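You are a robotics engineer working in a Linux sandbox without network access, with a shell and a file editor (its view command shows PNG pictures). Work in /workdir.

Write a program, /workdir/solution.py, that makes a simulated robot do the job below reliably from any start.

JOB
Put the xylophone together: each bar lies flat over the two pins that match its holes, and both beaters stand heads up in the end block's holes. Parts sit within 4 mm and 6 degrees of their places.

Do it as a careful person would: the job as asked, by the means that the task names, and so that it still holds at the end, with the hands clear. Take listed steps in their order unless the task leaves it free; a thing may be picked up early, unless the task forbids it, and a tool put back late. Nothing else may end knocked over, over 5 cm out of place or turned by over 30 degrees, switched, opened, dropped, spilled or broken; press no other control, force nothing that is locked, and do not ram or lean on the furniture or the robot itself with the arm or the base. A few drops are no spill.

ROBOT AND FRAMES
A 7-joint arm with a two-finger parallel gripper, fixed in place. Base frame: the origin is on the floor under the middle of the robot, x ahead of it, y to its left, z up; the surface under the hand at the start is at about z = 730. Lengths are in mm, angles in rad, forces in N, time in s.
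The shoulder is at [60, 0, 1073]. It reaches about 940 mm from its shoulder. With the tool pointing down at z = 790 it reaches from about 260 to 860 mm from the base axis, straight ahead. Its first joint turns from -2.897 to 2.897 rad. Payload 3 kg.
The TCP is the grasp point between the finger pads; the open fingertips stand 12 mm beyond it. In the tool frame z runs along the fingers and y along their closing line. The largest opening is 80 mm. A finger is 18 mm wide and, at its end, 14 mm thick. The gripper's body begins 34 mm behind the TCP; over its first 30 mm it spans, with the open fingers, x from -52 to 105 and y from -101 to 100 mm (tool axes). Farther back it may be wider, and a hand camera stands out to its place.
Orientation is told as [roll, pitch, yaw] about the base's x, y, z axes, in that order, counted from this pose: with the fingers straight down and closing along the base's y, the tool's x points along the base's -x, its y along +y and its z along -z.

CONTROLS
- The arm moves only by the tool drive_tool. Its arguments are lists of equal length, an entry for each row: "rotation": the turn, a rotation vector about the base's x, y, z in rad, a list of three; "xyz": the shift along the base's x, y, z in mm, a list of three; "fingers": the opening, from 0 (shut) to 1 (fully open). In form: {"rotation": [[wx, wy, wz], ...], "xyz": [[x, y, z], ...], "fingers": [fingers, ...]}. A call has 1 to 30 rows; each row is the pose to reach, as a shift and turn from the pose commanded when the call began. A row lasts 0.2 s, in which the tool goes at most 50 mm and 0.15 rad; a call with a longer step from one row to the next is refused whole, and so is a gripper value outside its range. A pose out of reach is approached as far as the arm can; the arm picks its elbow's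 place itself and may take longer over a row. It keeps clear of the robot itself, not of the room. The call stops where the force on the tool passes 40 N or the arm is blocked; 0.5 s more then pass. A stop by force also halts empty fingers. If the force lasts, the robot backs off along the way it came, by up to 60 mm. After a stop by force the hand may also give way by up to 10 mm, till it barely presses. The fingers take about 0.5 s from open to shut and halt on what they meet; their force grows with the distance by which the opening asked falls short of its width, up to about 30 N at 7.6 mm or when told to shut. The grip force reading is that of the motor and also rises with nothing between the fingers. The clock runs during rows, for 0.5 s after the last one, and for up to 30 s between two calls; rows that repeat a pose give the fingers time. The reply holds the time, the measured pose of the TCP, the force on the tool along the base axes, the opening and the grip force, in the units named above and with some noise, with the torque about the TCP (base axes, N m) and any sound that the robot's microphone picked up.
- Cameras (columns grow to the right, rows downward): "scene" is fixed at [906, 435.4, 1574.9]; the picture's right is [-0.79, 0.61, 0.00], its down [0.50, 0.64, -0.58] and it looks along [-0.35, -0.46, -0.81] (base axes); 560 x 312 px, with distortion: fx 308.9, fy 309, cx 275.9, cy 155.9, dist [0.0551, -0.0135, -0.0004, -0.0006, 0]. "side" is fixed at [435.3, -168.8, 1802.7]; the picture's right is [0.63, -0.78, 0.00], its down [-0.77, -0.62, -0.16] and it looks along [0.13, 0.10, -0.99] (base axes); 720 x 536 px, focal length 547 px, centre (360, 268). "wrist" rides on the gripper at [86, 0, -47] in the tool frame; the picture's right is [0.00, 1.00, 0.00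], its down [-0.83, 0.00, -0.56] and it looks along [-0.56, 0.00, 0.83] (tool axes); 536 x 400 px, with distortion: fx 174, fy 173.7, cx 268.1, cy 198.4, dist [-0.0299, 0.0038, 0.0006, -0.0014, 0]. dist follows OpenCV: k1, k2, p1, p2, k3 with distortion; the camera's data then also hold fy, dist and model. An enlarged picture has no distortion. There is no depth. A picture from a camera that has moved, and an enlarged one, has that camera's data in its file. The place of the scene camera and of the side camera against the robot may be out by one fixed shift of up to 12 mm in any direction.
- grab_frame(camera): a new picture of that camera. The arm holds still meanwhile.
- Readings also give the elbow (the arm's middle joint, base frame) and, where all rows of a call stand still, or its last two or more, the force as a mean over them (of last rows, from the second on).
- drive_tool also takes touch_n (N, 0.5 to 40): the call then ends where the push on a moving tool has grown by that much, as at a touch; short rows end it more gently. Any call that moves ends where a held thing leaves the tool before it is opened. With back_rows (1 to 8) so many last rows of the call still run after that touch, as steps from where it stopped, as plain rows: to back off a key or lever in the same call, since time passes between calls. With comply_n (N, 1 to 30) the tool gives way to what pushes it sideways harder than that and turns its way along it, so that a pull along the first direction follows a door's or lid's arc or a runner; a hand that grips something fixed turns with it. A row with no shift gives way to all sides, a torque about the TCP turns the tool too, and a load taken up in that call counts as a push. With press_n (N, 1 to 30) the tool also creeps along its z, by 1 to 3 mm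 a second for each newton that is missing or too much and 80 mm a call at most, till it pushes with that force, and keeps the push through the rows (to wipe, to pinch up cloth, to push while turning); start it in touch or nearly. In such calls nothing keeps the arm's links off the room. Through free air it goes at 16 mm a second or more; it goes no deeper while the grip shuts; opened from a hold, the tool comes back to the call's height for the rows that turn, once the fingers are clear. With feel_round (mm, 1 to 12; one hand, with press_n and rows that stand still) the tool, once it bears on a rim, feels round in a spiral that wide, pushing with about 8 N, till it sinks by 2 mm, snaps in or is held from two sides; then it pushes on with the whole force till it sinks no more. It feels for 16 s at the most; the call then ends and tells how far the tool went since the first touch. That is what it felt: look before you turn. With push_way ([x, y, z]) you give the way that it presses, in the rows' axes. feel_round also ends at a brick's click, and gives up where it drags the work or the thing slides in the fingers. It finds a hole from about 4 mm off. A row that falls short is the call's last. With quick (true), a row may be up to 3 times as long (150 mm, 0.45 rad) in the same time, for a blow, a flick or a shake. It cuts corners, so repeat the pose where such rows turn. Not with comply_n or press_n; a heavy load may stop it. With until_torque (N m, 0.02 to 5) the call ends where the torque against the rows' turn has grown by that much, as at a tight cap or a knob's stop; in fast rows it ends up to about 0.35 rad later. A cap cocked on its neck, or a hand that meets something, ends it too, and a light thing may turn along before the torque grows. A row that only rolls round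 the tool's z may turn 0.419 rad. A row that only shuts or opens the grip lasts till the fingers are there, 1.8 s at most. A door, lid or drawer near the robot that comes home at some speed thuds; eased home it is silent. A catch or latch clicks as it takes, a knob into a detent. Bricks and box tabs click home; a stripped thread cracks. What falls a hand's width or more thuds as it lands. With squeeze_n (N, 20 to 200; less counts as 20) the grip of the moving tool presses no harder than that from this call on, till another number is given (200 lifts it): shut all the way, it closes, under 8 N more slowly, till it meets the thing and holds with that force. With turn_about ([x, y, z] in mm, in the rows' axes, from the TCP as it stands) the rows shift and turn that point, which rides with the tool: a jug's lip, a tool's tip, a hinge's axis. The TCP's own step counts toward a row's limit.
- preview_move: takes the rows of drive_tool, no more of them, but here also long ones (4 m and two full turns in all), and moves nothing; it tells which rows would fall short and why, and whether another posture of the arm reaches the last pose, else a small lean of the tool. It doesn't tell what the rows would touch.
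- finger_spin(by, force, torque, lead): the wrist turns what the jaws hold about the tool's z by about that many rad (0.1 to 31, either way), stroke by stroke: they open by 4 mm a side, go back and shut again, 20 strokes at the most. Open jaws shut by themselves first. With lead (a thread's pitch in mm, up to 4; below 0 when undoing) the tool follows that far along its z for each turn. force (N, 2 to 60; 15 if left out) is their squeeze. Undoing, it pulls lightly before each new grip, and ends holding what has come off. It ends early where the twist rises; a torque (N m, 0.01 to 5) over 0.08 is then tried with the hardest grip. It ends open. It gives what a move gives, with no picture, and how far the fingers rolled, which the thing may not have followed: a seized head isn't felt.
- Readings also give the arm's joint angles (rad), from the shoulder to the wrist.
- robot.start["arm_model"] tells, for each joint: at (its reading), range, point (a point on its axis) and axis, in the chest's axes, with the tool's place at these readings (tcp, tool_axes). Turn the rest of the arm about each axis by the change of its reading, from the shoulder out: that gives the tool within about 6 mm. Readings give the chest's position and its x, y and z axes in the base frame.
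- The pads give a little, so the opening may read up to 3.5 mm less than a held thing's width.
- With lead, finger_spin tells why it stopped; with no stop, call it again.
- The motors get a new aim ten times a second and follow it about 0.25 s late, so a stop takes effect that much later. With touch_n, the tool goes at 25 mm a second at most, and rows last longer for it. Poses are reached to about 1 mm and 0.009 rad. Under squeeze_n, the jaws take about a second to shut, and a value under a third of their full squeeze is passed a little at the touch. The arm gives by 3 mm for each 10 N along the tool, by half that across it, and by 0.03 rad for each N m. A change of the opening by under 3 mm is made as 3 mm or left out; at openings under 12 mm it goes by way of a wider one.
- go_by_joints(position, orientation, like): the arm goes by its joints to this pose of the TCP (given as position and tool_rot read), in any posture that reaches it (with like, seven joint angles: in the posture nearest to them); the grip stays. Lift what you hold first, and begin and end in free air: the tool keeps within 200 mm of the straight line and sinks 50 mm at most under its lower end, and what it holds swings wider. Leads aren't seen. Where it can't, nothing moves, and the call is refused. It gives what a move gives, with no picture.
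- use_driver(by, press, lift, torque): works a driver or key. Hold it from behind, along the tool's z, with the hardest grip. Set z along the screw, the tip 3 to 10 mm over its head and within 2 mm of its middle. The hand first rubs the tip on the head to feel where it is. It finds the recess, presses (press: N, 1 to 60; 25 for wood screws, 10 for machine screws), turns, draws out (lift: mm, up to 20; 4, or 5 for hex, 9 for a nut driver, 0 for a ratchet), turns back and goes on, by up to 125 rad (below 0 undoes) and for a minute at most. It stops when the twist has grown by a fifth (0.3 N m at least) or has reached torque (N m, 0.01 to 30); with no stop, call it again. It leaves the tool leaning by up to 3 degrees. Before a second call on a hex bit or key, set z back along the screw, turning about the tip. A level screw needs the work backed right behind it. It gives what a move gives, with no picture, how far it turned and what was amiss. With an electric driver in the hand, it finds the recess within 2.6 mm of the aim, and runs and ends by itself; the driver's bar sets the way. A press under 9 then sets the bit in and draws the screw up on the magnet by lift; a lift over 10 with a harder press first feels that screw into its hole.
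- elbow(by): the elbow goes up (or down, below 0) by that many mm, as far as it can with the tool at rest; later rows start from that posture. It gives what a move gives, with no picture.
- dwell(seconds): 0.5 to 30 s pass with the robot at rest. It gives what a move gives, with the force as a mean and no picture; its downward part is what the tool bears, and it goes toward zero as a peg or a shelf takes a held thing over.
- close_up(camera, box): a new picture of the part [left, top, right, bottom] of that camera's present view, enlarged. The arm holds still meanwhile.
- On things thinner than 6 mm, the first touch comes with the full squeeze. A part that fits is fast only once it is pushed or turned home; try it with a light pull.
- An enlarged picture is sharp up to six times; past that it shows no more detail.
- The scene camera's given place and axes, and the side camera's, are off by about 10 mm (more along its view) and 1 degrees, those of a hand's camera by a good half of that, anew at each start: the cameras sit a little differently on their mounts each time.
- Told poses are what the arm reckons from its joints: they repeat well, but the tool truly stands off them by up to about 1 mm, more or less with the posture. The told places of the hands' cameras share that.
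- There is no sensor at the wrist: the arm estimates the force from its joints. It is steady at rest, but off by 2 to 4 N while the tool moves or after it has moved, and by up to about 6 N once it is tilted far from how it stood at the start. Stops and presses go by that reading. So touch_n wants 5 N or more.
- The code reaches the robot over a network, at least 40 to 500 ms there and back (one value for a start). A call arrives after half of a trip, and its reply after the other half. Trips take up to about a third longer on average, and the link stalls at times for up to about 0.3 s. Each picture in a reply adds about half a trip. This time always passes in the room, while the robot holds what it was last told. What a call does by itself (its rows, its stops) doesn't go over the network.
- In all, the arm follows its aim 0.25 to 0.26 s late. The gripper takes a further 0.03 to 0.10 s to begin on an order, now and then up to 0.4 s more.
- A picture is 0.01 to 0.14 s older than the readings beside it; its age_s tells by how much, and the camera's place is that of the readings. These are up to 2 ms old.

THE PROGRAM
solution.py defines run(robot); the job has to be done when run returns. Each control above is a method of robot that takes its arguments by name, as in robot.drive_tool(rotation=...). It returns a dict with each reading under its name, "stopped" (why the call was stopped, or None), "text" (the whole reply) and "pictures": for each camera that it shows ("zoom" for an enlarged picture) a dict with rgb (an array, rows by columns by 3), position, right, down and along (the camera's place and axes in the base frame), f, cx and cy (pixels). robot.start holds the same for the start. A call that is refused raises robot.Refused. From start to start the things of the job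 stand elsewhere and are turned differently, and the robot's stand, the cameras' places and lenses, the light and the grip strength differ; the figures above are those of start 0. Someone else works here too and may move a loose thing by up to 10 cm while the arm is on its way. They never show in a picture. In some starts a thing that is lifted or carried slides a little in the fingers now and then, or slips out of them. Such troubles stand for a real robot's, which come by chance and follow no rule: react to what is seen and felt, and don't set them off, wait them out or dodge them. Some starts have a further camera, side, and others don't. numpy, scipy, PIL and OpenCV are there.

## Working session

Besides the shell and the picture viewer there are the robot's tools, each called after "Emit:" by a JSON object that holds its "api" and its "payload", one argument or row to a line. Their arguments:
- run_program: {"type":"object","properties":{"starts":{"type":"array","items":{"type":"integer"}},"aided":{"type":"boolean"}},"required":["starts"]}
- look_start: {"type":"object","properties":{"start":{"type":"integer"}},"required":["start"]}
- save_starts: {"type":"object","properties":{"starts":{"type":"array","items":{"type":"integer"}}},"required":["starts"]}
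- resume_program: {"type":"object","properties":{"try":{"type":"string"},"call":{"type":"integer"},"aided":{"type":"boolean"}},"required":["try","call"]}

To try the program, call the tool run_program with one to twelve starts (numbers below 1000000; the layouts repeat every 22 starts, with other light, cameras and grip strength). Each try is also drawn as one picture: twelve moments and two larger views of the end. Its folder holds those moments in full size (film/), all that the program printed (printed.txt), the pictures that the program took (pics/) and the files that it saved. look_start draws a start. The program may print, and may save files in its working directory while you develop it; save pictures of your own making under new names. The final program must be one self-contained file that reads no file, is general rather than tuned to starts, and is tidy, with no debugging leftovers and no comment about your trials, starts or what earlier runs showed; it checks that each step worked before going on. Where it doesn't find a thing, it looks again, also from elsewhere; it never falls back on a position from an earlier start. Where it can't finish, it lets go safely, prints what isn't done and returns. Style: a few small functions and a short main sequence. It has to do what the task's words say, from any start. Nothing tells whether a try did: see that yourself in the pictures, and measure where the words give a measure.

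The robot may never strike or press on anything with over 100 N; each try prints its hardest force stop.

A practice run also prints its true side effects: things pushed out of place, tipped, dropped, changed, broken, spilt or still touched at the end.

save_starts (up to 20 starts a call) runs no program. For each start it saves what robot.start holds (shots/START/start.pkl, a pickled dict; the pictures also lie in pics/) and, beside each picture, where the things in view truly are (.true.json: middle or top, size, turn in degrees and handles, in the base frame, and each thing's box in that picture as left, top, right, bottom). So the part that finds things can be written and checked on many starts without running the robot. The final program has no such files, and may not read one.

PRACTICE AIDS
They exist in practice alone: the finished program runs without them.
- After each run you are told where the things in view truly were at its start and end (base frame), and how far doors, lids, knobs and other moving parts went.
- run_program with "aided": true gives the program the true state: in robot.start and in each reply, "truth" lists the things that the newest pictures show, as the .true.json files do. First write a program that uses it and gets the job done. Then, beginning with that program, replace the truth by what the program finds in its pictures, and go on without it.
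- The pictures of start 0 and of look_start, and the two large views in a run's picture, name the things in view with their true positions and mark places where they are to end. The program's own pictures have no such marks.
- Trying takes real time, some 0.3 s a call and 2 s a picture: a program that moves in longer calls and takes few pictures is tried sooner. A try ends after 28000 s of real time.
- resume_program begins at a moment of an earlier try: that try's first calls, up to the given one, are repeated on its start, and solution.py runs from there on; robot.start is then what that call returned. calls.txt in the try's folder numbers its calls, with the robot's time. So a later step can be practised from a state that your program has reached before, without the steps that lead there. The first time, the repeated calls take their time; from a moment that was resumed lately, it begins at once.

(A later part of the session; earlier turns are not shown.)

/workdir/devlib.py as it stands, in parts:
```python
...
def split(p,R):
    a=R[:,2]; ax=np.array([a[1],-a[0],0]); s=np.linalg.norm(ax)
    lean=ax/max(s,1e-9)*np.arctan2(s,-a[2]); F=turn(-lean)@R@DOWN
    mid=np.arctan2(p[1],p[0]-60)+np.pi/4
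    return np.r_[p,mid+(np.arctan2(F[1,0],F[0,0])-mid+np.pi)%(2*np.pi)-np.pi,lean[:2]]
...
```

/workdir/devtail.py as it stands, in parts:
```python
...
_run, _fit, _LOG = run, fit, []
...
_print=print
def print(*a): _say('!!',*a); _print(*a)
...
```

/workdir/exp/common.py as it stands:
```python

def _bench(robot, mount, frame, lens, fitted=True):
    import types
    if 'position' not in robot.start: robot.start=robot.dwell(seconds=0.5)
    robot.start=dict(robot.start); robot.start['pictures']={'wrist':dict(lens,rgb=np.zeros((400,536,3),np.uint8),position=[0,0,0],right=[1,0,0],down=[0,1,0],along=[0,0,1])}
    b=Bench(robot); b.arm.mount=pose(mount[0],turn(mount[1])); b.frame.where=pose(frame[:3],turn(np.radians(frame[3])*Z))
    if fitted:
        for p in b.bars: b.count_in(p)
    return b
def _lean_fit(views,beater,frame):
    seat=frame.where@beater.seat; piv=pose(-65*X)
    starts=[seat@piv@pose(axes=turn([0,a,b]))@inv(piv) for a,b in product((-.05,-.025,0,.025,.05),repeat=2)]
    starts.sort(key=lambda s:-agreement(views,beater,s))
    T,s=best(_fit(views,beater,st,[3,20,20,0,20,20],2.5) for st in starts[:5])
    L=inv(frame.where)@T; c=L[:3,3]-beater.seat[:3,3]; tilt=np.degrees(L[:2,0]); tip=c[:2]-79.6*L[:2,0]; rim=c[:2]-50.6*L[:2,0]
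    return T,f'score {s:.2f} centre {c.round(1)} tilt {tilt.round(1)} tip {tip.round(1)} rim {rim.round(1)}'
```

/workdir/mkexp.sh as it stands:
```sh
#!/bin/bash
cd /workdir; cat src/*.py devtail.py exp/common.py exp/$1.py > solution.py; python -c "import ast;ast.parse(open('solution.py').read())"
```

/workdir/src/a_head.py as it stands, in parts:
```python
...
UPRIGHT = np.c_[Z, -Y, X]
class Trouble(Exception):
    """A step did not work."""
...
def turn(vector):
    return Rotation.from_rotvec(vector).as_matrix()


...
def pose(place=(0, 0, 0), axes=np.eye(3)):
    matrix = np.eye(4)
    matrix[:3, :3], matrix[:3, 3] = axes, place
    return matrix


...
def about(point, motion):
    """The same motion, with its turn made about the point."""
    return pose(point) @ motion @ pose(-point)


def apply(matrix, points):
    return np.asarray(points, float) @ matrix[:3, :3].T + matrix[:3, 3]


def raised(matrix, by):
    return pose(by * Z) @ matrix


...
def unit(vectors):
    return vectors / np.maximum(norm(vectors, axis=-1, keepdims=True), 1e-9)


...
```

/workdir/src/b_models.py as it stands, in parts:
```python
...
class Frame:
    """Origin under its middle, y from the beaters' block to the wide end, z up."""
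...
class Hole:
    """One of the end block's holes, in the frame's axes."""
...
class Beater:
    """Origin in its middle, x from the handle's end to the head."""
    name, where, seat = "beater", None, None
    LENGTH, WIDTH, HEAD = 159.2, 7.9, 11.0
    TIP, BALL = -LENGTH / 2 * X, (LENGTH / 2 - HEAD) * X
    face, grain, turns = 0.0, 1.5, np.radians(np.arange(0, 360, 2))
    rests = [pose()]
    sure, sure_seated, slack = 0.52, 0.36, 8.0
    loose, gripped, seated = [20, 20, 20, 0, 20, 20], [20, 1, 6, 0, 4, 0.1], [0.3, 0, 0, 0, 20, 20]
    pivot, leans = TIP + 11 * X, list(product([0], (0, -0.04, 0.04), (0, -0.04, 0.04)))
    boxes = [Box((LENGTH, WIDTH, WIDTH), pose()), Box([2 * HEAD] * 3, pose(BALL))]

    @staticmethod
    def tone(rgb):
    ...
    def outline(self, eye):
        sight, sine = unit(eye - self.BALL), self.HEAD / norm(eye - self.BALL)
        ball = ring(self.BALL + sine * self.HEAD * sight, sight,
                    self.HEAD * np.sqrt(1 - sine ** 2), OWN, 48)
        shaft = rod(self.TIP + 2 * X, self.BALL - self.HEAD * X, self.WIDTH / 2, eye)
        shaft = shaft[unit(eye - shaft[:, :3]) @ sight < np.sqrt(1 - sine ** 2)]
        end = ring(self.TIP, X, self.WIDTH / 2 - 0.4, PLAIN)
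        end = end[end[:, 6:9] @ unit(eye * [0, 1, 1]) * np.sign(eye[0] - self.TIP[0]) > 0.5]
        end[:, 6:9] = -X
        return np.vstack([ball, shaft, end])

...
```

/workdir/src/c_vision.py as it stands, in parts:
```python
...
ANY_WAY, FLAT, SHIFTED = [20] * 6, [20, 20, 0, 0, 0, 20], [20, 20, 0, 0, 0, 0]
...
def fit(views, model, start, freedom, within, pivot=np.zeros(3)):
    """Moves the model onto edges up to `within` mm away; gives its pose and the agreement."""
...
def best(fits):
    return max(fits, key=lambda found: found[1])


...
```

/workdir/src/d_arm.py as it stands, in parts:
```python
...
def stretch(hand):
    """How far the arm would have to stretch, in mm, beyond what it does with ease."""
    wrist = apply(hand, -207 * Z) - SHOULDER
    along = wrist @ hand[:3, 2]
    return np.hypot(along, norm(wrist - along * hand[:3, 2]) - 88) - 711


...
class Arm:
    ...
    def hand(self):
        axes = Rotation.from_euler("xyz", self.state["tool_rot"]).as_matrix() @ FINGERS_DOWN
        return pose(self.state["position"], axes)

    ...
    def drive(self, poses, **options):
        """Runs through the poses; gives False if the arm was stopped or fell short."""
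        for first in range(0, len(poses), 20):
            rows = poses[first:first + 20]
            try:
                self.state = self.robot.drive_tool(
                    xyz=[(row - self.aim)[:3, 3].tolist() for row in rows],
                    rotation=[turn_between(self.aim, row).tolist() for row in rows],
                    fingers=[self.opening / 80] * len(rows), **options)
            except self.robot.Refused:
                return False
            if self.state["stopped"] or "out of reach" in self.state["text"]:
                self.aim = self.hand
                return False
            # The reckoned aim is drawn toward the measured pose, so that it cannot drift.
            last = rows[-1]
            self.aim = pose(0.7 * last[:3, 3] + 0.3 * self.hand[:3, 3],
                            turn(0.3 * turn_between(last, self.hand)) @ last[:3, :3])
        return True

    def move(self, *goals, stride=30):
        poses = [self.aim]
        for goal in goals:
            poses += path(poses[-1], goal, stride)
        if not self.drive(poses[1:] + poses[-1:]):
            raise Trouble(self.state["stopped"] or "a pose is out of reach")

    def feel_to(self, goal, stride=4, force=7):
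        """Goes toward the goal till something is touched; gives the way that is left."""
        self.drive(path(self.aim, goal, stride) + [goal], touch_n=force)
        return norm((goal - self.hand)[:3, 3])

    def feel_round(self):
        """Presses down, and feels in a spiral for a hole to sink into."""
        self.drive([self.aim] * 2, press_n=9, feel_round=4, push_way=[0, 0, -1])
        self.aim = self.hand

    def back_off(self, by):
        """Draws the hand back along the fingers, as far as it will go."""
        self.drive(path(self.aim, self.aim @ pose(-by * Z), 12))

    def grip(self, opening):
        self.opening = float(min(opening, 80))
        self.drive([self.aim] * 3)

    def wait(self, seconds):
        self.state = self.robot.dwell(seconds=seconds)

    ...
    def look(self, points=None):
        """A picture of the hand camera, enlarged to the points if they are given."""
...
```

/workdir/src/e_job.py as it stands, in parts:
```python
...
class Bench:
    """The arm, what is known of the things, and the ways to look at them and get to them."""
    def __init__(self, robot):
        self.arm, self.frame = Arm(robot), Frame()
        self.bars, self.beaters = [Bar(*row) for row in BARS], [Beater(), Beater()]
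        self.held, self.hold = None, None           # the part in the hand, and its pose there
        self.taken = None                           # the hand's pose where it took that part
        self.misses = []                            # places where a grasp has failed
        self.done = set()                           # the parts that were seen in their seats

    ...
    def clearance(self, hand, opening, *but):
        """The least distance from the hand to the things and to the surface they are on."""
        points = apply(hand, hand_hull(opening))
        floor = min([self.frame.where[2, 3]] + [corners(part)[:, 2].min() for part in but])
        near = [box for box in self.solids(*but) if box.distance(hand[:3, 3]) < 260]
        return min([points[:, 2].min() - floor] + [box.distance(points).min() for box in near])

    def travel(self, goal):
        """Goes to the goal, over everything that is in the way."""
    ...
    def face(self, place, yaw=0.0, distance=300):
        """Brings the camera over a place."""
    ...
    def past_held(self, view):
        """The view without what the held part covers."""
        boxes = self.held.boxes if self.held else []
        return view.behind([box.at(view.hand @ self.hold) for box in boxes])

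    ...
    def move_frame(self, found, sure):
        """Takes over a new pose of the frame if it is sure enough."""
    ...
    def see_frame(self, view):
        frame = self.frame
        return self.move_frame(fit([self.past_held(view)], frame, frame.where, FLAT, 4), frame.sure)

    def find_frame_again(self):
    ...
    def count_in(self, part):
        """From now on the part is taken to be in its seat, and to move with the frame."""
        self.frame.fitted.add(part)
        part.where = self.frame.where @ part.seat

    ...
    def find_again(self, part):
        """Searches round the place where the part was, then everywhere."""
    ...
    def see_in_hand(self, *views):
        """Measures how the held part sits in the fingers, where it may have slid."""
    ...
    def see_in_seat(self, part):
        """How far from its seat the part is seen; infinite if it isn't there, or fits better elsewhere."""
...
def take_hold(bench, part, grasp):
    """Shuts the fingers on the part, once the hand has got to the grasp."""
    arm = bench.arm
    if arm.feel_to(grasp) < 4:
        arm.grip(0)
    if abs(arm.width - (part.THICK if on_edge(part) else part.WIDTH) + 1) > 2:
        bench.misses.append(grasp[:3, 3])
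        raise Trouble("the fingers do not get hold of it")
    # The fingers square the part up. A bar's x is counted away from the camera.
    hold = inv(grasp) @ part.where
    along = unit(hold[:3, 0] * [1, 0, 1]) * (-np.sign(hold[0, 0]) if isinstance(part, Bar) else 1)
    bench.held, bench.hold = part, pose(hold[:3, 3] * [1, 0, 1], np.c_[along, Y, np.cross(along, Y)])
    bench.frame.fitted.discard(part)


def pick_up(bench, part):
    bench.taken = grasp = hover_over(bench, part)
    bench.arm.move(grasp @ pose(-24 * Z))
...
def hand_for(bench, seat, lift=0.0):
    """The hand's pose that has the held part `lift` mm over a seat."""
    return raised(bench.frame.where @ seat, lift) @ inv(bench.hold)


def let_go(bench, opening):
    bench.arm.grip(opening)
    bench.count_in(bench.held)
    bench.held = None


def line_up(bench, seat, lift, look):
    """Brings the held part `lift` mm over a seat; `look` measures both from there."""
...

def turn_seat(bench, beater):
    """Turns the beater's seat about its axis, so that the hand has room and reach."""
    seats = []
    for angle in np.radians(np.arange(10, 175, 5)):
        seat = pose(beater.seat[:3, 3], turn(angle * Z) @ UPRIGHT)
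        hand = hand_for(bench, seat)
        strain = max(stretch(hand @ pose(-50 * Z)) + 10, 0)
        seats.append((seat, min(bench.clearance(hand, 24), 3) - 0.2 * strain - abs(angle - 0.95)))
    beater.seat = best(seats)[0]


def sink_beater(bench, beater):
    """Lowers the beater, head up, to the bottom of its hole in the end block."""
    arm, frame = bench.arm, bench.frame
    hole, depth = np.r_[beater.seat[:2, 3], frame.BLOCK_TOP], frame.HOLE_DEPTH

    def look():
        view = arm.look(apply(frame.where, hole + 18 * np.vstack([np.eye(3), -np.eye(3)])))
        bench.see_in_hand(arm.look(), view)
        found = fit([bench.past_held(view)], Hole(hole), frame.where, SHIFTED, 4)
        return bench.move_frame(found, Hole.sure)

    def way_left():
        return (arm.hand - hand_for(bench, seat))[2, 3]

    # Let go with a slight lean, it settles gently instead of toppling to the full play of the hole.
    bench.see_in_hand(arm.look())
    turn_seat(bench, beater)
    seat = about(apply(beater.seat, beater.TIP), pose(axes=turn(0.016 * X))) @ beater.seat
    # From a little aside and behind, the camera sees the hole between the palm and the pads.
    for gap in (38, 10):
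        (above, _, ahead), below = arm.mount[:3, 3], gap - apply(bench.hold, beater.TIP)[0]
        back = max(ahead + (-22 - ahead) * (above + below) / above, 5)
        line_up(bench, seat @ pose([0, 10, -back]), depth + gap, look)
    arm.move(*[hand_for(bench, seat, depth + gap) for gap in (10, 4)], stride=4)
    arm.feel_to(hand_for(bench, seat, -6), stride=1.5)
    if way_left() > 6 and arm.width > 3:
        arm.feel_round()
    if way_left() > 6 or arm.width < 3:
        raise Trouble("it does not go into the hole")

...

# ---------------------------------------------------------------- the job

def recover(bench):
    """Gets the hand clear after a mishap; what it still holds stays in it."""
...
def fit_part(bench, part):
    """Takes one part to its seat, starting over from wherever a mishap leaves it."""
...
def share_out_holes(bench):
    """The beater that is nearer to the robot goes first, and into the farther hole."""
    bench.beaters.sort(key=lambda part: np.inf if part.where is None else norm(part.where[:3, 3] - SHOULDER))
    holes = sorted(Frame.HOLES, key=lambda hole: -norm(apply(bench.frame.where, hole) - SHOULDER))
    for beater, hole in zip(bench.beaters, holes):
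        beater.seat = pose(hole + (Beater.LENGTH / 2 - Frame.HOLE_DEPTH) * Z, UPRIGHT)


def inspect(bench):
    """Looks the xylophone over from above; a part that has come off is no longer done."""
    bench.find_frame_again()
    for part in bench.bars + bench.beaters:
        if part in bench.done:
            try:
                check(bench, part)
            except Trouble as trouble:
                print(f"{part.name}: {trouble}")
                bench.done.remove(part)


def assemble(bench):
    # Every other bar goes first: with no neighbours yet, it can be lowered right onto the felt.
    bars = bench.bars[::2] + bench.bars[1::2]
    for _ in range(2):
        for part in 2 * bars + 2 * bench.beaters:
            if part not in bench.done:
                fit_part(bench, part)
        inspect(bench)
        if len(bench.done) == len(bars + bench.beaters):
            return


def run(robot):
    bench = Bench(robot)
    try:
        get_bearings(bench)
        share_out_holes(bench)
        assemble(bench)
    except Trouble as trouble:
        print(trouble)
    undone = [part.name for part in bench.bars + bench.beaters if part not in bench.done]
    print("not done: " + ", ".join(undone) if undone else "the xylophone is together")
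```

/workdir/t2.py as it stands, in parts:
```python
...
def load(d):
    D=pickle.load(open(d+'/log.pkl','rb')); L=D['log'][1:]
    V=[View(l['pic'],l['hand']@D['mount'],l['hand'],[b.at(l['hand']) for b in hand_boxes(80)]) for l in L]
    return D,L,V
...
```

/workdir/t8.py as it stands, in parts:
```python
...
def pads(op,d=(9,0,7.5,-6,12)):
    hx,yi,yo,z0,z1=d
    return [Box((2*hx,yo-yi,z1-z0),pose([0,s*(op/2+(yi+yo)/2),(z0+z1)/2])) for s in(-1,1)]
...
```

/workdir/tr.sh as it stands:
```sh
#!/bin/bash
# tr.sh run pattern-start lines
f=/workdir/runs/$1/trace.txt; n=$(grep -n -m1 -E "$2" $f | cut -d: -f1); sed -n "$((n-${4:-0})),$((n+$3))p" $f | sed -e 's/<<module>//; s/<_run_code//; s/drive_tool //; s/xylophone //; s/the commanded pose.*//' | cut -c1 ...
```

```bash
cd /workdir; tail -42 runs/018_start21/trace.txt | head -34 | sed -e 's/drive_tool //; s/xylophone //; s/q \[[^]]*\]//' | cut -c1-210; grep -E "grip<take_hold" runs/018_start21/trace.txt | cut -c1-110; grep -E "see_in_hand" runs/018_start21/trace.txt | sed 's/.*\] hand/hand/' | awk 'NR%3==1'
```

```text
153 look sink_beater<_run<<module> 161
       TRUE yellow bar [628.0, -116.0, 788.0] 180.0 0
       TRUE blue bar [628.0, -226.0, 788.0] -180.0 0
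    see_in_hand beater 0.95 [657.2 -336.6 871.1 27.1 88.4 -0.8] moved [0.2 -0.2 2.2 0.0 1.5 -0.0] hand -14.9 -0.2 8.9 0.0 5.3 -0.0
154 move<travel<line_up 5 t 745.6 [599.4, -358.0, 910.6] [1.3, -2.4, 1.4] w 6.5   
155 look line_up<sink_beater<_run 801
       TRUE beater [606.0, -349.0, 896.0] -123.0 1
156 look line_up<sink_beater<_run 161
    see_in_hand beater 0.96 [605.2 -349.3 896.8 -94.8 89.1 -0.5] moved [-0.0 0.1 0.0 -0.1 -0.0 -0.0] hand -14.9 -0.1 8.9 -0.1 5.3 0.0
    look hole 1.00 [627.1 -180.8 741.5 0.2 0.0 0.0] moved [0.4 0.2 0.0 0.0 0.0 0.0] 
157 move<travel<line_up 4 t 748.1 [599.2, -357.0, 883.1] [2.1, -1.8, 1.0] w 6.5   
158 look line_up<sink_beater<_run 802
       TRUE beater [605.0, -348.0, 868.0] -123.0 1
159 look line_up<sink_beater<_run 161
    see_in_hand beater 0.91 [604.9 -348.3 869.3 -93.0 89.1 -0.5] moved [0.0 -0.0 -0.0 -0.0 0.0 0.0] hand -14.9 -0.1 8.9 -0.1 5.3 0.0
    look hole 1.00 [626.9 -180.8 741.5 0.2 0.0 0.0] moved [-0.2 0.0 0.0 0.0 0.0 0.0] 
160 move<sink_beater<_run 6 t 750.9 [593.5, -348.0, 876.9] [1.3, -1.9, 1.3] w 6.5   
161 feel_to<sink_beater<_run 20 t 755.7 [594.0, -348.0, 847.5] [1.0, -1.9, 2.3] w 6.5   
162 feel_to<sink_beater<_run 7 t 757.6 [594.0, -347.9, 844.6] [0.2, -2.3, 3.1] w 6.5  stopped in row 6: the force on the tool changed by as much as was asked; the commanded pos 
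163 grip<let_go<_run 3 t 759.2 [594.0, -347.9, 844.6] [0.7, -2.2, 2.5] w 23.6   
164 back_off<_run<<module> 5 t 761.0 [565.3, -388.4, 839.7] [1.2, -2.8, 2.4] w 23.6   
165 dwell wait<_run<<module> 0 t 765.7 [565.2, -388.0, 839.4] [0.8, -2.5, 2.0] w 23.6   
166 look see_in_seat<_run<<module> 291
       TRUE beater [600.0, -334.0, 830.0] -123.0 3
    see_in_seat beater 0.83 [599.4 -334.8 831.1 83.6 86.8 1.5] moved [0.0 0.0 -0.4 -0.0 0.4 0.0] 
167 dwell wait<_run<<module> 0 t 787.2 [565.2, -388.0, 839.4] [0.9, -2.4, 2.3] w 23.6   
168 look see_in_seat<_run<<module> 291
    see_in_seat beater 0.83 [599.7 -334.5 831.0 87.1 87.1 1.5] moved [0.0 0.0 -0.0 -0.0 0.0 0.0] 
!! held [ 0.3 -1.3 -0. ] [-0.1 -0.9] off 3.4 3.4 (array([1., 3.]), 3) (array([1., 3.]), 3)
169 feel_to<take_hold<_run 14 t 791.5 [593.3, -347.8, 844.8] [0.2, -3.4, 2.9] w 23.6   
170 grip<take_hold<_run 3 t 793.0 [593.3, -347.9, 844.7] [0.4, -3.5, 2.8] w 0.0   
!! Traceback (most recent call last):
  File "solution.py", line 1260, in run
    try: _run(_R(robot))
18 drive_tool grip<take_hold<_run 3 t 369.7 [654.3, -339.7, 845.4] [1.9, -1.9, 1.4] w 6.5 q [-0.5, 1.2, -0.5, 
37 drive_tool grip<take_hold<_run 3 t 423.0 [655.7, -338.1, 845.6] [1.6, -1.9, 2.2] w 6.5 q [-0.5, 1.2, -0.5, 
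56 drive_tool grip<take_hold<_run 3 t 475.9 [656.7, -336.5, 845.5] [2.0, -2.8, 1.2] w 6.8 q [-0.5, 1.2, -0.5, 
75 drive_tool grip<take_hold<_run 3 t 528.8 [655.4, -339.2, 845.4] [2.5, -2.0, 0.8] w 6.5 q [-0.5, 1.2, -0.4, 
94 drive_tool grip<take_hold<_run 3 t 581.8 [652.3, -342.9, 845.3] [2.3, -2.6, 3.6] w 6.5 q [-0.6, 1.2, -0.4, 
113 drive_tool grip<take_hold<_run 3 t 634.8 [652.8, -343.1, 845.6] [1.8, -1.0, 2.6] w 6.8 q [-0.6, 1.2, -0.4,
132 drive_tool grip<take_hold<_run 3 t 687.5 [652.2, -344.2, 845.8] [1.8, -2.3, 1.7] w 6.8 q [-0.6, 1.2, -0.4,
151 drive_tool grip<take_hold<_run 3 t 740.0 [651.6, -345.3, 844.9] [1.1, -2.0, 1.6] w 6.5 q [-0.6, 1.2, -0.4,
170 drive_tool grip<take_hold<_run 3 t 793.0 [593.3, -347.9, 844.7] [0.4, -3.5, 2.8] w 0.0 q [-0.6, 1.1, -0.4,
hand -14.9 -0.1 1.0 -0.1 0.0 0.0
hand -14.6 -0.1 -1.0 -0.2 -1.0 -0.0
hand -14.6 -0.1 -2.6 -0.2 -2.6 -0.0
hand -14.7 -0.3 -1.3 0.0 0.3 0.0
hand -14.5 -0.1 3.7 -0.2 2.1 0.0
hand -14.9 -0.1 3.7 -0.2 2.1 0.0
hand -15.2 -0.1 4.7 -0.2 3.0 0.0
hand -15.0 -0.2 5.8 0.0 3.2 -0.0
hand -14.9 -0.2 8.9 0.0 5.3 -0.0
```

```bash
cd /workdir; cat > exp/e4.py <<'E'

def _run(robot):
    b=_bench(robot,([71.67,-1.56,-30.68],[-0.47196,-0.46477,1.51634]),[625.8,-181.0,741.5,0.2],dict(f=174.,cx=268.1,cy=198.4))
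    arm,frame=b.arm,b.frame; be=b.beaters[0]; arm.opening=0.0
    b.held=be; b.hold=pose([-14.9,0,1.0]); be.seat=pose(Frame.HOLES[0]+(79.6-28)*Z,UPRIGHT)
    out=open('res.txt','w')
    for i in range(80):
        if i%10==0:
            if i: arm.move(raised(arm.aim,40),stride=4)
            sink_beater(b,be); arm.move(raised(arm.aim,3),stride=2)
        name,lean,opening,target=VAR[i%5]
        seat=about(apply(be.seat,be.TIP),pose(axes=turn(lean*X)))@be.seat
        arm.move(hand_for(b,seat,3),stride=2); arm.feel_to(hand_for(b,seat,target),stride=1)
        L=inv(frame.where)@arm.hand@b.hold
        let_go(b,opening); w=arm.width; arm.back_off(50); arm.wait(3); o=b.see_in_seat(be)
        t=[(np.array(t['centre'][:2])-[655,-337],t['tilt']) for t in _LOG[-1][2].get('truth') or [] if 'beater' in t['name'] and t['centre'][2]>800]
        _print(name,(L[:3,3]-be.seat[:3,3]).round(1),np.degrees(L[:2,0]).round(1),f'w {w} off {o:.1f}',*t,file=out,flush=True)
        b.hold=pose([-15,0,0]); arm.grip(24); grasp=hand_for(b,be.seat)
        take_hold(b,be,grasp); arm.move(raised(grasp,3),stride=2); b.see_in_hand(arm.look())
VAR=[('up',0,24,-4),('lean',-.021,24,-4),('comb',0,9.5,-4),('o12',0,12.5,-4),('soft',0,24,-.4)]
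E
./mkexp.sh e4
```

```text
(no output)
```

Emit:
{"api": "resume_program", "payload": {
  "try": "014_start21",
  "call": 154,
  "aided": true
}}

```text
start 21: the program ran to its end; ended at 2117 s after 975 calls; force stops 0; side effects: xylo beater0 is still touched; picture: runs/019_start21/film.png
truly, at the start (base frame, mm): red xylophone bar middle [547.0, 115.0, 755.0], turned -90.0 degrees; orange xylophone bar middle [612.0, -475.0, 755.0], turned -90.0 degrees; yellow xylophone bar middle [677.0, 115.0, 755.0], turned -90.0 degrees; green xylophone bar middle [482.0, -475.0, 755.0], turned -90.0 degrees; teal xylophone bar middle [677.0, -475.0, 755.0], turned -90.0 degrees; blue xylophone bar middle [482.0, 115.0, 755.0], turned -90.0 degrees; purple xylophone bar middle [547.0, -475.0, 755.0], turned -90.0 degrees; pink xylophone bar middle [612.0, 115.0, 755.0], turned -90.0 degrees; xylophone beater middle [743.0, 105.0, 762.0], turned 0.0 degrees; xylophone beater middle [743.0, -465.0, 762.0], turned 180.0 degrees; xylophone frame middle [627.0, -180.0, 774.0], turned -90.0 degrees; plywood board middle [607.0, -180.0, 746.0], turned -90.0 degrees
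truly, at the end (base frame, mm): red xylophone bar middle [627.0, -43.0, 788.0], turned 180.0 degrees; orange xylophone bar middle [627.0, -80.0, 788.0], turned -1.0 degrees; yellow xylophone bar middle [627.0, -116.0, 788.0], turned 180.0 degrees; green xylophone bar middle [627.0, -153.0, 788.0], turned 0.0 degrees; teal xylophone bar middle [627.0, -189.0, 788.0], turned 0.0 degrees; blue xylophone bar middle [627.0, -227.0, 788.0], turned -180.0 degrees; purple xylophone bar middle [627.0, -264.0, 788.0], turned 0.0 degrees; pink xylophone bar middle [627.0, -302.0, 788.0], turned 179.0 degrees; xylophone beater middle [655.0, -338.0, 832.0], turned -124.0 degrees; xylophone beater middle [743.0, -465.0, 762.0], turned 180.0 degrees; xylophone frame middle [627.0, -180.0, 774.0], turned -90.0 degrees; plywood board middle [607.0, -180.0, 746.0], turned -90.0 degrees; red t-shirt middle [919.0, -467.0, 761.0], its own corners (two of the hem, then the upper outer ends) [[896.0, -496.0, 731.0], [904.0, -432.0, 731.0], [895.0, -380.0, 731.0], [957.0, -506.0, 731.0]], the middle of its top edge [931.0, -445.0, 788.0], 20% lying open
solution.py:285: RuntimeWarning: invalid value encountered in sqrt
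  self.HEAD * np.sqrt(1 - sine ** 2), OWN, 48)
solution.py:287: RuntimeWarning: invalid value encountered in sqrt
  shaft = shaft[unit(eye - shaft[:, :3]) @ sight < np.sqrt(1 - sine ** 2)]
```

```bash
cd /workdir; for v in up lean comb o12 soft; do echo -n "$v: "; grep "^$v " runs/019_start21/res.txt | sed 's/.*off \([^ ]*\).*/\1/' | tr '\n' ' '; echo; done; grep -E "^(comb|o12)" runs/019_start21/res.txt | sort | head -24
```

```text
up: 3.1 1.8 3.8 0.5 4.2 4.5 0.8 0.9 1.7 3.3 3.5 0.4 3.0 0.5 3.3 2.5 
lean: 2.6 3.2 4.5 3.6 1.2 1.0 3.2 4.4 2.2 3.3 3.6 3.6 3.1 2.1 0.5 3.0 
comb: 4.3 1.7 1.3 0.2 0.5 4.0 4.4 1.9 4.7 0.3 4.3 1.6 4.4 4.1 4.4 0.6 
o12: 3.2 0.4 3.0 3.7 1.9 1.6 0.5 4.3 0.5 0.8 0.3 3.2 0.6 0.7 4.6 1.7 
soft: 1.5 0.3 3.1 3.3 3.3 1.3 3.0 2.8 0.8 3.8 3.4 1.5 1.4 2.3 0.7 0.7 
comb [ 0.   0.1 -0. ] [-0.3 -0.2] w 9.0 off 1.7 (array([-1., -1.]), 1)
comb [ 0.1  0.3 -0. ] [-0.2  0.2] w 9.0 off 4.4 (array([3., 3.]), 4)
comb [ 0.1 -0.   0.1] [ 0.1 -0. ] w 9.0 off 4.4 (array([3., 3.]), 4)
comb [ 0.1 -0.1  0.3] [-0.   0.1] w 9.0 off 0.3 (array([1., 0.]), 1)
comb [ 0.3  0.2 -0.2] [-0.3 -0. ] w 9.6 off 1.9 (array([-1., -1.]), 1)
comb [ 0.3  0.3 -0. ] [-0.2 -0.3] w 9.3 off 0.5 (array([ 0., -1.]), 0)
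comb [ 0.3 -0.1  0.1] [-0.2  0.1] w 9.6 off 4.4 (array([3., 3.]), 4)
comb [ 0.3 -0.1  0.2] [ 0.2 -0.1] w 9.3 off 4.1 (array([2., 3.]), 3)
comb [ 0.3 -0.6 -0.1] [0.1 0.1] w 9.0 off 4.7 (array([-2., -3.]), 4)
comb [ 0.4 -0.2  0. ] [-0.4  0.1] w 9.6 off 4.0 (array([-2., -3.]), 3)
comb [-0.   0.2  0. ] [-0.  -0.1] w 9.6 off 1.3 (array([-1., -2.]), 1)
comb [-0.3 -0.  -0.1] [-0.1  0. ] w 9.0 off 4.3 (array([-3., -3.]), 4)
comb [0.1 0.1 0.1] [-0.1 -0.1] w 9.3 off 0.6 (array([0., 0.]), 0)
comb [0.2 0.2 0.1] [-0.2 -0. ] w 9.0 off 1.6 (array([-1., -1.]), 1)
comb [0.2 0.3 0.1] [0. 0.] w 9.0 off 4.3 (array([3., 3.]), 4)
comb [0.5 0.4 0.1] [-0.2 -0.2] w 9.3 off 0.2 (array([ 0., -1.]), 0)
o12 [ 0.1  0.4 -0.1] [-0.1 -0.1] w 13.0 off 1.9 (array([-1., -1.]), 1)
o12 [ 0.3 -0.1 -0.2] [ 0.1 -0.1] w 12.7 off 4.3 (array([-3., -3.]), 4)
o12 [ 0.3 -0.4  0. ] [ 0.1 -0.2] w 12.7 off 0.6 (array([0., 0.]), 0)
o12 [ 0.3 -0.4 -0. ] [ 0.2 -0.1] w 12.4 off 1.6 (array([0., 1.]), 1)
o12 [ 0.3 -0.4 -0.1] [0.1 0.1] w 13.0 off 3.7 (array([ 3., -2.]), 3)
o12 [ 0.3 -0.5 -0.1] [-0.1  0. ] w 12.7 off 0.5 (array([1., 0.]), 1)
o12 [ 0.4 -0.3 -0.1] [-0.2  0.1] w 12.4 off 3.2 (array([1., 3.]), 3)
o12 [ 0.5 -0.   0. ] [0.1 0.1] w 12.7 off 4.6 (array([3., 3.]), 4)
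```

```bash
cd /workdir; cat > t18.py <<'E'
from dv import *
class R: start=pickle.load(open('shots/0/start.pkl','rb'))
for F in ([677,-130,0],[627,-180,0],[677,20,0],[535,493,45]):
    b=Bench(R); b.frame.where=pose([F[0],F[1],741.5],turn(np.radians(F[2])*Z))
    for p in b.bars: b.count_in(p)
    share_out_holes(b); b.hold=pose([-15,0,0]); print(F)
    for be,other in ((b.beaters[0],None),(b.beaters[0],b.beaters[1]),(b.beaters[1],b.beaters[0])):
        for x in b.beaters: x.where=None
        if other: other.where=b.frame.where@other.seat
        row=[]
        for a in range(30,125,10):
            h=hand_for(b,pose(be.seat[:3,3],turn(np.radians(a)*Z)@UPRIGHT)); row.append(f'{a}:{b.clearance(h,22):.0f}/{stretch(h@pose(-50*Z)):.0f}')
        print('  ',be.seat[:2,3],other is not None,*row)
E
python t18.py
```

```text
[677, -130, 0]
   [  28. -157.] False 30:4/-161 40:8/-123 50:10/-80 60:10/-36 70:10/9 80:13/54 90:17/96 100:14/135 110:13/171 120:11/202
   [  28. -157.] True 30:0/-161 40:0/-123 50:0/-80 60:1/-36 70:7/9 80:11/54 90:12/96 100:14/135 110:13/171 120:11/202
   [ -28. -157.] True 30:10/-198 40:10/-159 50:11/-116 60:11/-71 70:13/-27 80:14/17 90:12/58 100:11/96 110:7/130 120:1/160
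[627, -180, 0]
   [  28. -157.] False 30:4/-160 40:8/-119 50:10/-75 60:10/-30 70:10/14 80:13/57 90:17/98 100:14/135 110:13/168 120:11/196
   [  28. -157.] True 30:0/-160 40:0/-119 50:0/-75 60:1/-30 70:7/14 80:11/57 90:12/98 100:14/135 110:13/168 120:11/196
   [ -28. -157.] True 30:10/-192 40:10/-150 50:11/-106 60:11/-61 70:13/-17 80:14/24 90:12/63 100:11/99 110:7/130 120:1/156
[677, 20, 0]
   [  28. -157.] False 30:4/-241 40:8/-209 50:10/-172 60:10/-130 70:10/-85 80:13/-41 90:17/3 100:14/46 110:13/85 120:11/121
   [  28. -157.] True 30:0/-241 40:0/-209 50:0/-172 60:1/-130 70:7/-85 80:11/-41 90:12/3 100:14/46 110:13/85 120:11/121
   [ -28. -157.] True 30:10/-285 40:10/-252 50:11/-214 60:11/-171 70:13/-127 80:14/-83 90:12/-40 100:11/1 110:7/39 120:1/74
[535, 493, 45]
   [  28. -157.] False 30:4/-182 40:8/-151 50:10/-114 60:10/-73 70:10/-29 80:13/17 90:17/61 100:14/104 110:13/145 120:11/182
   [  28. -157.] True 30:0/-182 40:0/-151 50:0/-114 60:1/-73 70:7/-29 80:11/17 90:12/61 100:14/104 110:13/145 120:11/182
   [ -28. -157.] True 30:10/-228 40:10/-197 50:11/-159 60:11/-117 70:13/-73 80:14/-28 90:12/16 100:11/59 110:7/98 120:1/134
```

```bash
cd /workdir; python - <<'E'
s=open('src/e_job.py').read()
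def rep(a,b):
    global s
    assert s.count(a)==1,(s.count(a),a)
    s=s.replace(a,b)
rep(s[s.index('def turn_seat'):s.index('# ---------------------------------------------------------------- the job')],'''def turn_seat(bench, beater):
    """Turns the beater's seat about its axis, so that the hand has room and reach."""
    seats = []
    for angle in np.radians(np.arange(10, 175, 5)):
        seat = pose(beater.seat[:3, 3], turn(angle * Z) @ UPRIGHT)
        hand = hand_for(bench, seat)
        room, strain = bench.clearance(hand, 22, beater), max(stretch(hand @ pose(-50 * Z)) + 10, 0)
        seats.append((seat, min(room, 6) - 0.2 * strain - abs(angle - 0.95)))
    beater.seat = best(seats)[0]


def sink_beater(bench, beater, lift):
    """Lowers the beater from `lift` mm to the bottom of its hole, and leaves it to come to rest."""
    arm = bench.arm

    def way_left():
        return (arm.hand - hand_for(bench, beater.seat))[2, 3]

    arm.move(hand_for(bench, beater.seat, lift), stride=4)
    arm.feel_to(hand_for(bench, beater.seat, -4), stride=1.2)
    if way_left() > 6 and arm.width > 3:
        arm.feel_round()
    if way_left() > 6 or arm.width < 3:
        raise Trouble("it does not go into the hole")
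    let_go(bench, 22)
    arm.back_off(50)
    arm.wait(3)


def stand_beater(bench, beater):
    """Stands the held beater, head up, in its hole in the end block."""
    arm, frame = bench.arm, bench.frame
    hole, depth = np.r_[beater.seat[:2, 3], frame.BLOCK_TOP], frame.HOLE_DEPTH

    def look():
        view = arm.look(apply(frame.where, hole + 18 * np.vstack([np.eye(3), -np.eye(3)])))
        bench.see_in_hand(arm.look(), view)
        found = fit([bench.past_held(view)], Hole(hole), frame.where, SHIFTED, 4)
        return bench.move_frame(found, Hole.sure)

    bench.see_in_hand(arm.look())
    turn_seat(bench, beater)
    # From a little aside and behind, the camera sees the hole between the palm and the pads.
    for gap in (38, 10):
        (above, _, ahead), below = arm.mount[:3, 3], gap - apply(bench.hold, beater.TIP)[0]
        back = max(ahead + (-22 - ahead) * (above + below) / above, 5)
        line_up(bench, beater.seat @ pose([0, 10, -back]), depth + gap, look)
    arm.move(hand_for(bench, beater.seat, depth + 10), stride=4)
    sink_beater(bench, beater, depth + 4)


def straighten(bench, beater):
    """Stands a beater up anew for as long as it comes to rest at the full play of its hole."""
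    arm = bench.arm
    for _ in range(8):
        bench.hold, arm.opening = pose(-15 * X), 22
        turn_seat(bench, beater)
        grasp = hand_for(bench, beater.seat)
        bench.travel(grasp @ pose(-50 * Z))
        if not beater.LEANING < bench.see_in_seat(beater) < beater.slack:
            return
        take_hold(bench, beater, grasp)
        arm.move(raised(grasp, 3), stride=2)
        bench.see_in_hand(arm.look())
        sink_beater(bench, beater, 3)
    raise Trouble("it keeps leaning")


def check(bench, part):
    """Makes sure, from more than one place if need be, that the part sits well in its seat."""
    off = bench.see_in_seat(part)
    for yaw in (0, 0.7, -0.7):
        if off > part.slack:
            bench.face(part.where[:3, 3], yaw, 180)
            bench.see_frame(bench.arm.look())
            off = bench.see_in_seat(part)
    if off > part.slack:
        bench.find_again(part)
    elif isinstance(part, Beater) and off > part.LEANING:
        straighten(bench, part)
    if part not in bench.frame.fitted:
        raise Trouble("it is not in its seat")


''')
open('src/e_job.py','w').write(s)
s=open('src/b_models.py').read()
rep("    LENGTH, WIDTH, HEAD = 159.2, 7.9, 11.0\n","    LENGTH, WIDTH, HEAD = 159.2, 7.9, 11.0\n    LEANING = 3.3                                   # the most that its middle may stand off the hole's\n")
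rep("        sight, sine = unit(eye - self.BALL), self.HEAD / norm(eye - self.BALL)","        sight, sine = unit(eye - self.BALL), min(self.HEAD / norm(eye - self.BALL), 1)")
open('src/b_models.py','w').write(s)
E
grep -n "see_in_seat beater" runs/019_start21/trace.txt | awk '{print $4}' | sort | uniq -c | head -30; grep -c . runs/019_start21/res.txt
```

```text
      6 0.83
     11 0.85
     11 0.88
      1 0.89
     13 0.90
     18 0.92
      4 0.93
      8 0.94
      2 0.96
      4 0.97
      1 0.98
      1 0.99
80
```

```bash
cd /workdir; python - <<'E'
s=open('src/e_job.py').read()
def rep(a,b):
    global s
    assert s.count(a)==1,(s.count(a),a)
    s=s.replace(a,b)
rep(s[s.index('def inspect'):s.index('def run(')],'''def assemble(bench):
    # Every other bar goes first: with no neighbours yet, it can be lowered right onto the felt.
    bars = bench.bars[::2] + bench.bars[1::2]
    for part in 2 * bars + 2 * bench.beaters:
        if part not in bench.done:
            fit_part(bench, part)


def inspect(bench):
    """Goes over all parts again and mends what is amiss, till none has had to be touched."""
    for _ in range(3):
        grasps = bench.grasps
        bench.find_frame_again()
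        for part in bench.bars + bench.beaters:
            bench.done.discard(part)
            fit_part(bench, part)
        if bench.grasps == grasps:
            return


''')
rep("        assemble(bench)\n","        assemble(bench)\n        inspect(bench)\n")
rep("    bench.frame.fitted.discard(part)\n\n\ndef pick_up","    bench.frame.fitted.discard(part)\n    bench.grasps += 1\n\n\ndef pick_up")
rep("        self.misses = []                            # places where a grasp has failed\n","        self.grasps, self.misses = 0, []            # how many grasps took hold, and where others failed\n")
open('src/e_job.py','w').write(s)
E
cat > exp/e5.py <<'E'

def _run(robot):
    global sink_beater
    b=_bench(robot,([71.67,-1.56,-30.68],[-0.47196,-0.46477,1.51634]),[625.8,-181.0,741.5,0.2],dict(f=174.,cx=268.1,cy=198.4))
    arm,frame=b.arm,b.frame; be=b.beaters[0]; arm.opening=0.0
    b.held=be; b.hold=pose([-14.9,0,1.0]); be.seat=pose(Frame.HOLES[0]+(79.6-28)*Z,UPRIGHT); be.where=pose([743,105,762])
    real=sink_beater
    for err in [(1.5,0),(0,-2),(-2.5,1.5),(3,2),(-1.2,-1.2),(0,6)]:
        def sink_beater(bench,beater,lift):
            F=frame.where; frame.where=pose([*err,0])@F
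            try: real(bench,beater,lift)
            finally: frame.where=F; be.where=F@be.seat
        try:
            stand_beater(b,be); print(err,'off',b.see_in_seat(be))
        except Trouble as t:
            print(err,t); recover(b); continue
        print([l[2]['text'].split('\n')[-1] for l in _LOG if 'feel_round' in l[1]][-1:])
        b.hold=pose([-15,0,0]); grasp=hand_for(b,be.seat); take_hold(b,be,grasp); arm.move(raised(grasp,40),stride=4)
    sink_beater=real; stand_beater(b,be); check(b,be)
E
./mkexp.sh e5
```

```text
(no output)
```

Emit:
{"api": "resume_program", "payload": {
  "try": "014_start21",
  "call": 154,
  "aided": true
}}

```text
start 21: the program ran to its end; ended at 561 s after 118 calls; force stops 0; side effects: none; picture: runs/020_start21/film.png
truly, at the start (base frame, mm): red xylophone bar middle [547.0, 115.0, 755.0], turned -90.0 degrees; orange xylophone bar middle [612.0, -475.0, 755.0], turned -90.0 degrees; yellow xylophone bar middle [677.0, 115.0, 755.0], turned -90.0 degrees; green xylophone bar middle [482.0, -475.0, 755.0], turned -90.0 degrees; teal xylophone bar middle [677.0, -475.0, 755.0], turned -90.0 degrees; blue xylophone bar middle [482.0, 115.0, 755.0], turned -90.0 degrees; purple xylophone bar middle [547.0, -475.0, 755.0], turned -90.0 degrees; pink xylophone bar middle [612.0, 115.0, 755.0], turned -90.0 degrees; xylophone beater middle [743.0, 105.0, 762.0], turned 0.0 degrees; xylophone beater middle [743.0, -465.0, 762.0], turned 180.0 degrees; xylophone frame middle [627.0, -180.0, 774.0], turned -90.0 degrees; plywood board middle [607.0, -180.0, 746.0], turned -90.0 degrees
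truly, at the end (base frame, mm): red xylophone bar middle [627.0, -43.0, 788.0], turned 180.0 degrees; orange xylophone bar middle [627.0, -80.0, 788.0], turned 0.0 degrees; yellow xylophone bar middle [627.0, -116.0, 788.0], turned 180.0 degrees; green xylophone bar middle [627.0, -153.0, 788.0], turned 0.0 degrees; teal xylophone bar middle [627.0, -189.0, 788.0], turned 0.0 degrees; blue xylophone bar middle [627.0, -226.0, 788.0], turned -180.0 degrees; purple xylophone bar middle [627.0, -263.0, 788.0], turned 0.0 degrees; pink xylophone bar middle [627.0, -301.0, 788.0], turned -180.0 degrees; xylophone beater middle [657.0, -339.0, 830.0], turned -121.0 degrees; xylophone beater middle [743.0, -465.0, 762.0], turned 180.0 degrees; xylophone frame middle [627.0, -179.0, 774.0], turned -90.0 degrees; plywood board middle [607.0, -180.0, 746.0], turned -90.0 degrees; red t-shirt middle [919.0, -467.0, 761.0], its own corners (two of the hem, then the upper outer ends) [[896.0, -496.0, 731.0], [904.0, -432.0, 731.0], [895.0, -380.0, 731.0], [957.0, -506.0, 731.0]], the middle of its top edge [931.0, -445.0, 788.0], 20% lying open; folded blue t-shirt middle [892.0, -715.0, 761.0], turned -94.0 degrees; folded yellow t-shirt middle [893.0, -723.0, 740.0], turned -95.0 degrees
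(1.5, 0) off 3.887983054816571
[]
(0, -2) off 1.7331295140308973
[]
(-2.5, 1.5) off inf
['chest axes: [[1.0, 0.0, 0.0002], [0.0, 1.0, -0.0002], [-0.0002, 0.0002, 1.0]]']
(3, 2) off 3.851835877653837
['stopped in row 2: it sank and bears again, or is held from two sides; the commanded pose is now the measured one']
(-1.2, -1.2) off 1.8392545221606995
['stopped in row 2: it sank and bears again, or is held from two sides; the commanded pose is now the measured one']
(0, 6) it does not go into the hole
```

```bash
cd /workdir; grep -E -A1 -B2 "feel_round" runs/020_start21/trace.txt | sed -e 's/drive_tool //; s/xylophone //; s/q \[[^]]*\]//' | cut -c1-330; grep -E "look hole|TRUE.*frame" runs/020_start21/trace.txt | cut -c1-90
```

```text
45 move<sink_beater<sink_beater 3 t 394.5 [654.2, -334.3, 877.9] [2.6, -3.9, 2.2] w 6.5   
46 feel_to<sink_beater<sink_beater 20 t 396.8 [654.6, -334.9, 872.9] [5.1, -4.1, 0.9] w 6.5  stopped in row 7: the force on the tool changed by as much as was asked; the commanded pos 
47 feel_round<sink_beater<sink_beater 2 t 417.4 [655.0, -334.7, 844.0] [1.6, -1.2, 10.1] w 6.5   
48 grip<let_go<sink_beater 3 t 419.4 [654.9, -334.5, 844.0] [2.1, -3.3, 1.4] w 21.7   
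--
63 move<sink_beater<sink_beater 3 t 442.8 [656.8, -337.2, 874.7] [2.2, -2.3, 2.2] w 6.5   
64 feel_to<sink_beater<sink_beater 20 t 444.9 [656.8, -337.6, 872.4] [1.6, -2.3, 2.4] w 6.5  stopped in row 7: the force on the tool changed by as much as was asked; the commanded pos 
65 feel_round<sink_beater<sink_beater 2 t 456.4 [651.9, -338.1, 842.5] [1.7, -1.9, 2.4] w 6.5  stopped in row 2: it sank and bears again, or is held from two sides; the commanded pose i  stopped in row 2: it sank and bears again, or is held from two sides; the commanded pose is now the measured one
66 grip<let_go<sink_beater 3 t 458.0 [652.0, -338.1, 842.5] [1.6, -2.3, 2.2] w 21.7   
--
99 move<sink_beater<sink_beater 4 t 514.5 [657.0, -328.1, 877.9] [0.7, -2.3, 1.5] w 6.5   
100 feel_to<sink_beater<sink_beater 20 t 516.6 [656.9, -328.5, 874.8] [0.4, -2.3, 2.3] w 6.5  stopped in row 7: the force on the tool changed by as much as was asked; the commanded pos 
101 feel_round<sink_beater<sink_beater 2 t 533.8 [658.0, -328.9, 873.1] [-0.1, -0.8, 9.5] w 6.5   
!! (0, 6) it does not go into the hole
       TRUE xylophone frame [627.0, -180.0, 774.0] -90.0 0
    look hole 1.00 [626.6 -180.9 741.5 0.2 0.0 0.0] moved [0.8 0.1 0.0 0.0 0.0 0.0] 
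    look hole 0.90 [626.4 -180.8 741.5 0.2 0.0 0.0] moved [-0.1 0.1 0.0 0.0 0.0 0.0] 
    look hole 0.96 [626.9 -180.7 741.5 0.2 0.0 0.0] moved [0.5 0.2 0.0 0.0 0.0 0.0] 
    look hole 0.97 [626.2 -180.7 741.5 0.2 0.0 0.0] moved [-0.7 -0.1 0.0 0.0 0.0 0.0] 
    look hole 1.00 [626.9 -180.5 741.5 0.2 0.0 0.0] moved [0.7 0.2 0.0 0.0 0.0 0.0] 
    look hole 0.84 [626.8 -180.2 741.5 0.2 0.0 0.0] moved [-0.1 0.3 0.0 0.0 0.0 0.0] 
       TRUE xylophone frame [626.0, -179.0, 774.0] -90.0 0
       TRUE xylophone frame [627.0, -179.0, 774.0] -90.0 0
    look hole 1.00 [626.4 -180.1 741.5 0.2 0.0 0.0] moved [-0.5 0.1 0.0 0.0 0.0 0.0] 
    look hole 0.93 [626.5 -180.0 741.5 0.2 0.0 0.0] moved [0.2 0.1 0.0 0.0 0.0 0.0] 
    look hole 1.00 [626.7 -179.8 741.5 0.2 0.0 0.0] moved [0.2 0.1 0.0 0.0 0.0 0.0] 
    look hole 1.00 [626.7 -179.7 741.5 0.2 0.0 0.0] moved [0.0 0.1 0.0 0.0 0.0 0.0] 
    look hole 1.00 [626.3 -180.0 741.5 0.2 0.0 0.0] moved [-0.4 -0.4 0.0 0.0 0.0 0.0] 
    look hole 0.94 [626.0 -180.2 741.5 0.2 0.0 0.0] moved [-0.3 -0.2 0.0 0.0 0.0 0.0] 
    look hole 1.00 [626.4 -180.1 741.5 0.2 0.0 0.0] moved [0.4 0.1 0.0 0.0 0.0 0.0] 
    look hole 0.95 [626.3 -179.9 741.5 0.2 0.0 0.0] moved [-0.1 0.2 0.0 0.0 0.0 0.0] 
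```

```bash
cd /workdir; ./tr.sh 020_start21 '^44 ' 22 6 170 | sed 's/q \[[^]]*\]//'
```

```text
41 move<travel<line_up 4 t 390.6 [662.4, -345.0, 884.4] [2.4, -2.1, 1.9] w 6.5   
42 look line_up<stand_beater<_run 802
       TRUE beater [662.0, -346.0, 868.0] -113.0 0
43 look line_up<stand_beater<_run 161
    see_in_hand beater 0.88 [661.1 -346.8 869.0 157.2 89.9 0.1] moved [0.0 0.0 -0.0 0.0 0.0 -0.0] hand -15.4 -0.0 -1.9 -0.3 -1.3 -0.0
    look hole 0.84 [626.8 -180.2 741.5 0.2 0.0 0.0] moved [-0.1 0.3 0.0 0.0 0.0 0.0] 
44 move<stand_beater<_run 4 t 393.1 [657.0, -335.6, 884.5] [2.1, -2.7, 1.5] w 6.5   
45 move<sink_beater<sink_beater 3 t 394.5 [654.2, -334.3, 877.9] [2.6, -3.9, 2.2] w 6.5   
46 feel_to<sink_beater<sink_beater 20 t 396.8 [654.6, -334.9, 872.9] [5.1, -4.1, 0.9] w 6.5  stopped in row 7: the force on the too
47 feel_round<sink_beater<sink_beater 2 t 417.4 [655.0, -334.7, 844.0] [1.6, -1.2, 10.1] w 6.5   
48 grip<let_go<sink_beater 3 t 419.4 [654.9, -334.5, 844.0] [2.1, -3.3, 1.4] w 21.7   
49 back_off<sink_beater<sink_beater 5 t 421.2 [625.9, -376.5, 840.9] [2.0, -2.7, 1.9] w 21.7   
50 dwell wait<sink_beater<sink_beater 0 t 425.0 [626.0, -376.5, 840.9] [1.7, -2.8, 1.8] w 21.7   
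51 look see_in_seat<_run 275
       TRUE red bar [627.0, -42.0, 788.0] 179.0 0
       TRUE green bar [626.0, -153.0, 788.0] 0.0 0
       TRUE teal bar [626.0, -189.0, 788.0] 0.0 0
       TRUE blue bar [626.0, -226.0, 788.0] 180.0 0
       TRUE purple bar [626.0, -263.0, 788.0] 0.0 0
       TRUE pink bar [625.0, -301.0, 788.0] 180.0 0
       TRUE beater [656.0, -336.0, 830.0] -122.0 3
       TRUE frame [626.0, -179.0, 774.0] -90.0 0
    see_in_seat beater 0.85 [655.7 -335.9 830.7 20.8 87.4 -1.5] moved [0.0 -0.9 -0.8 1.0 0.4 -0.0] 
!! (-2.5, 1.5) off inf
!! ['chest axes: [[1.0, 0.0, 0.0002], [0.0, 1.0, -0.0002], [-0.0002, 0.0002, 1.0]]']
52 feel_to<take_hold<_run 14 t 429.3 [654.9, -338.4, 843.4] [0.8, -2.9, 1.9] w 21.7   
53 grip<take_hold<_run 3 t 430.9 [654.4, -338.2, 843.4] [-1.4, -1.3, 2.3] w 6.5   
54 move<_run 12 t 434.1 [655.4, -337.3, 884.6] [2.0, -1.4, 1.3] w 6.5   
55 look stand_beater<_run 161
```

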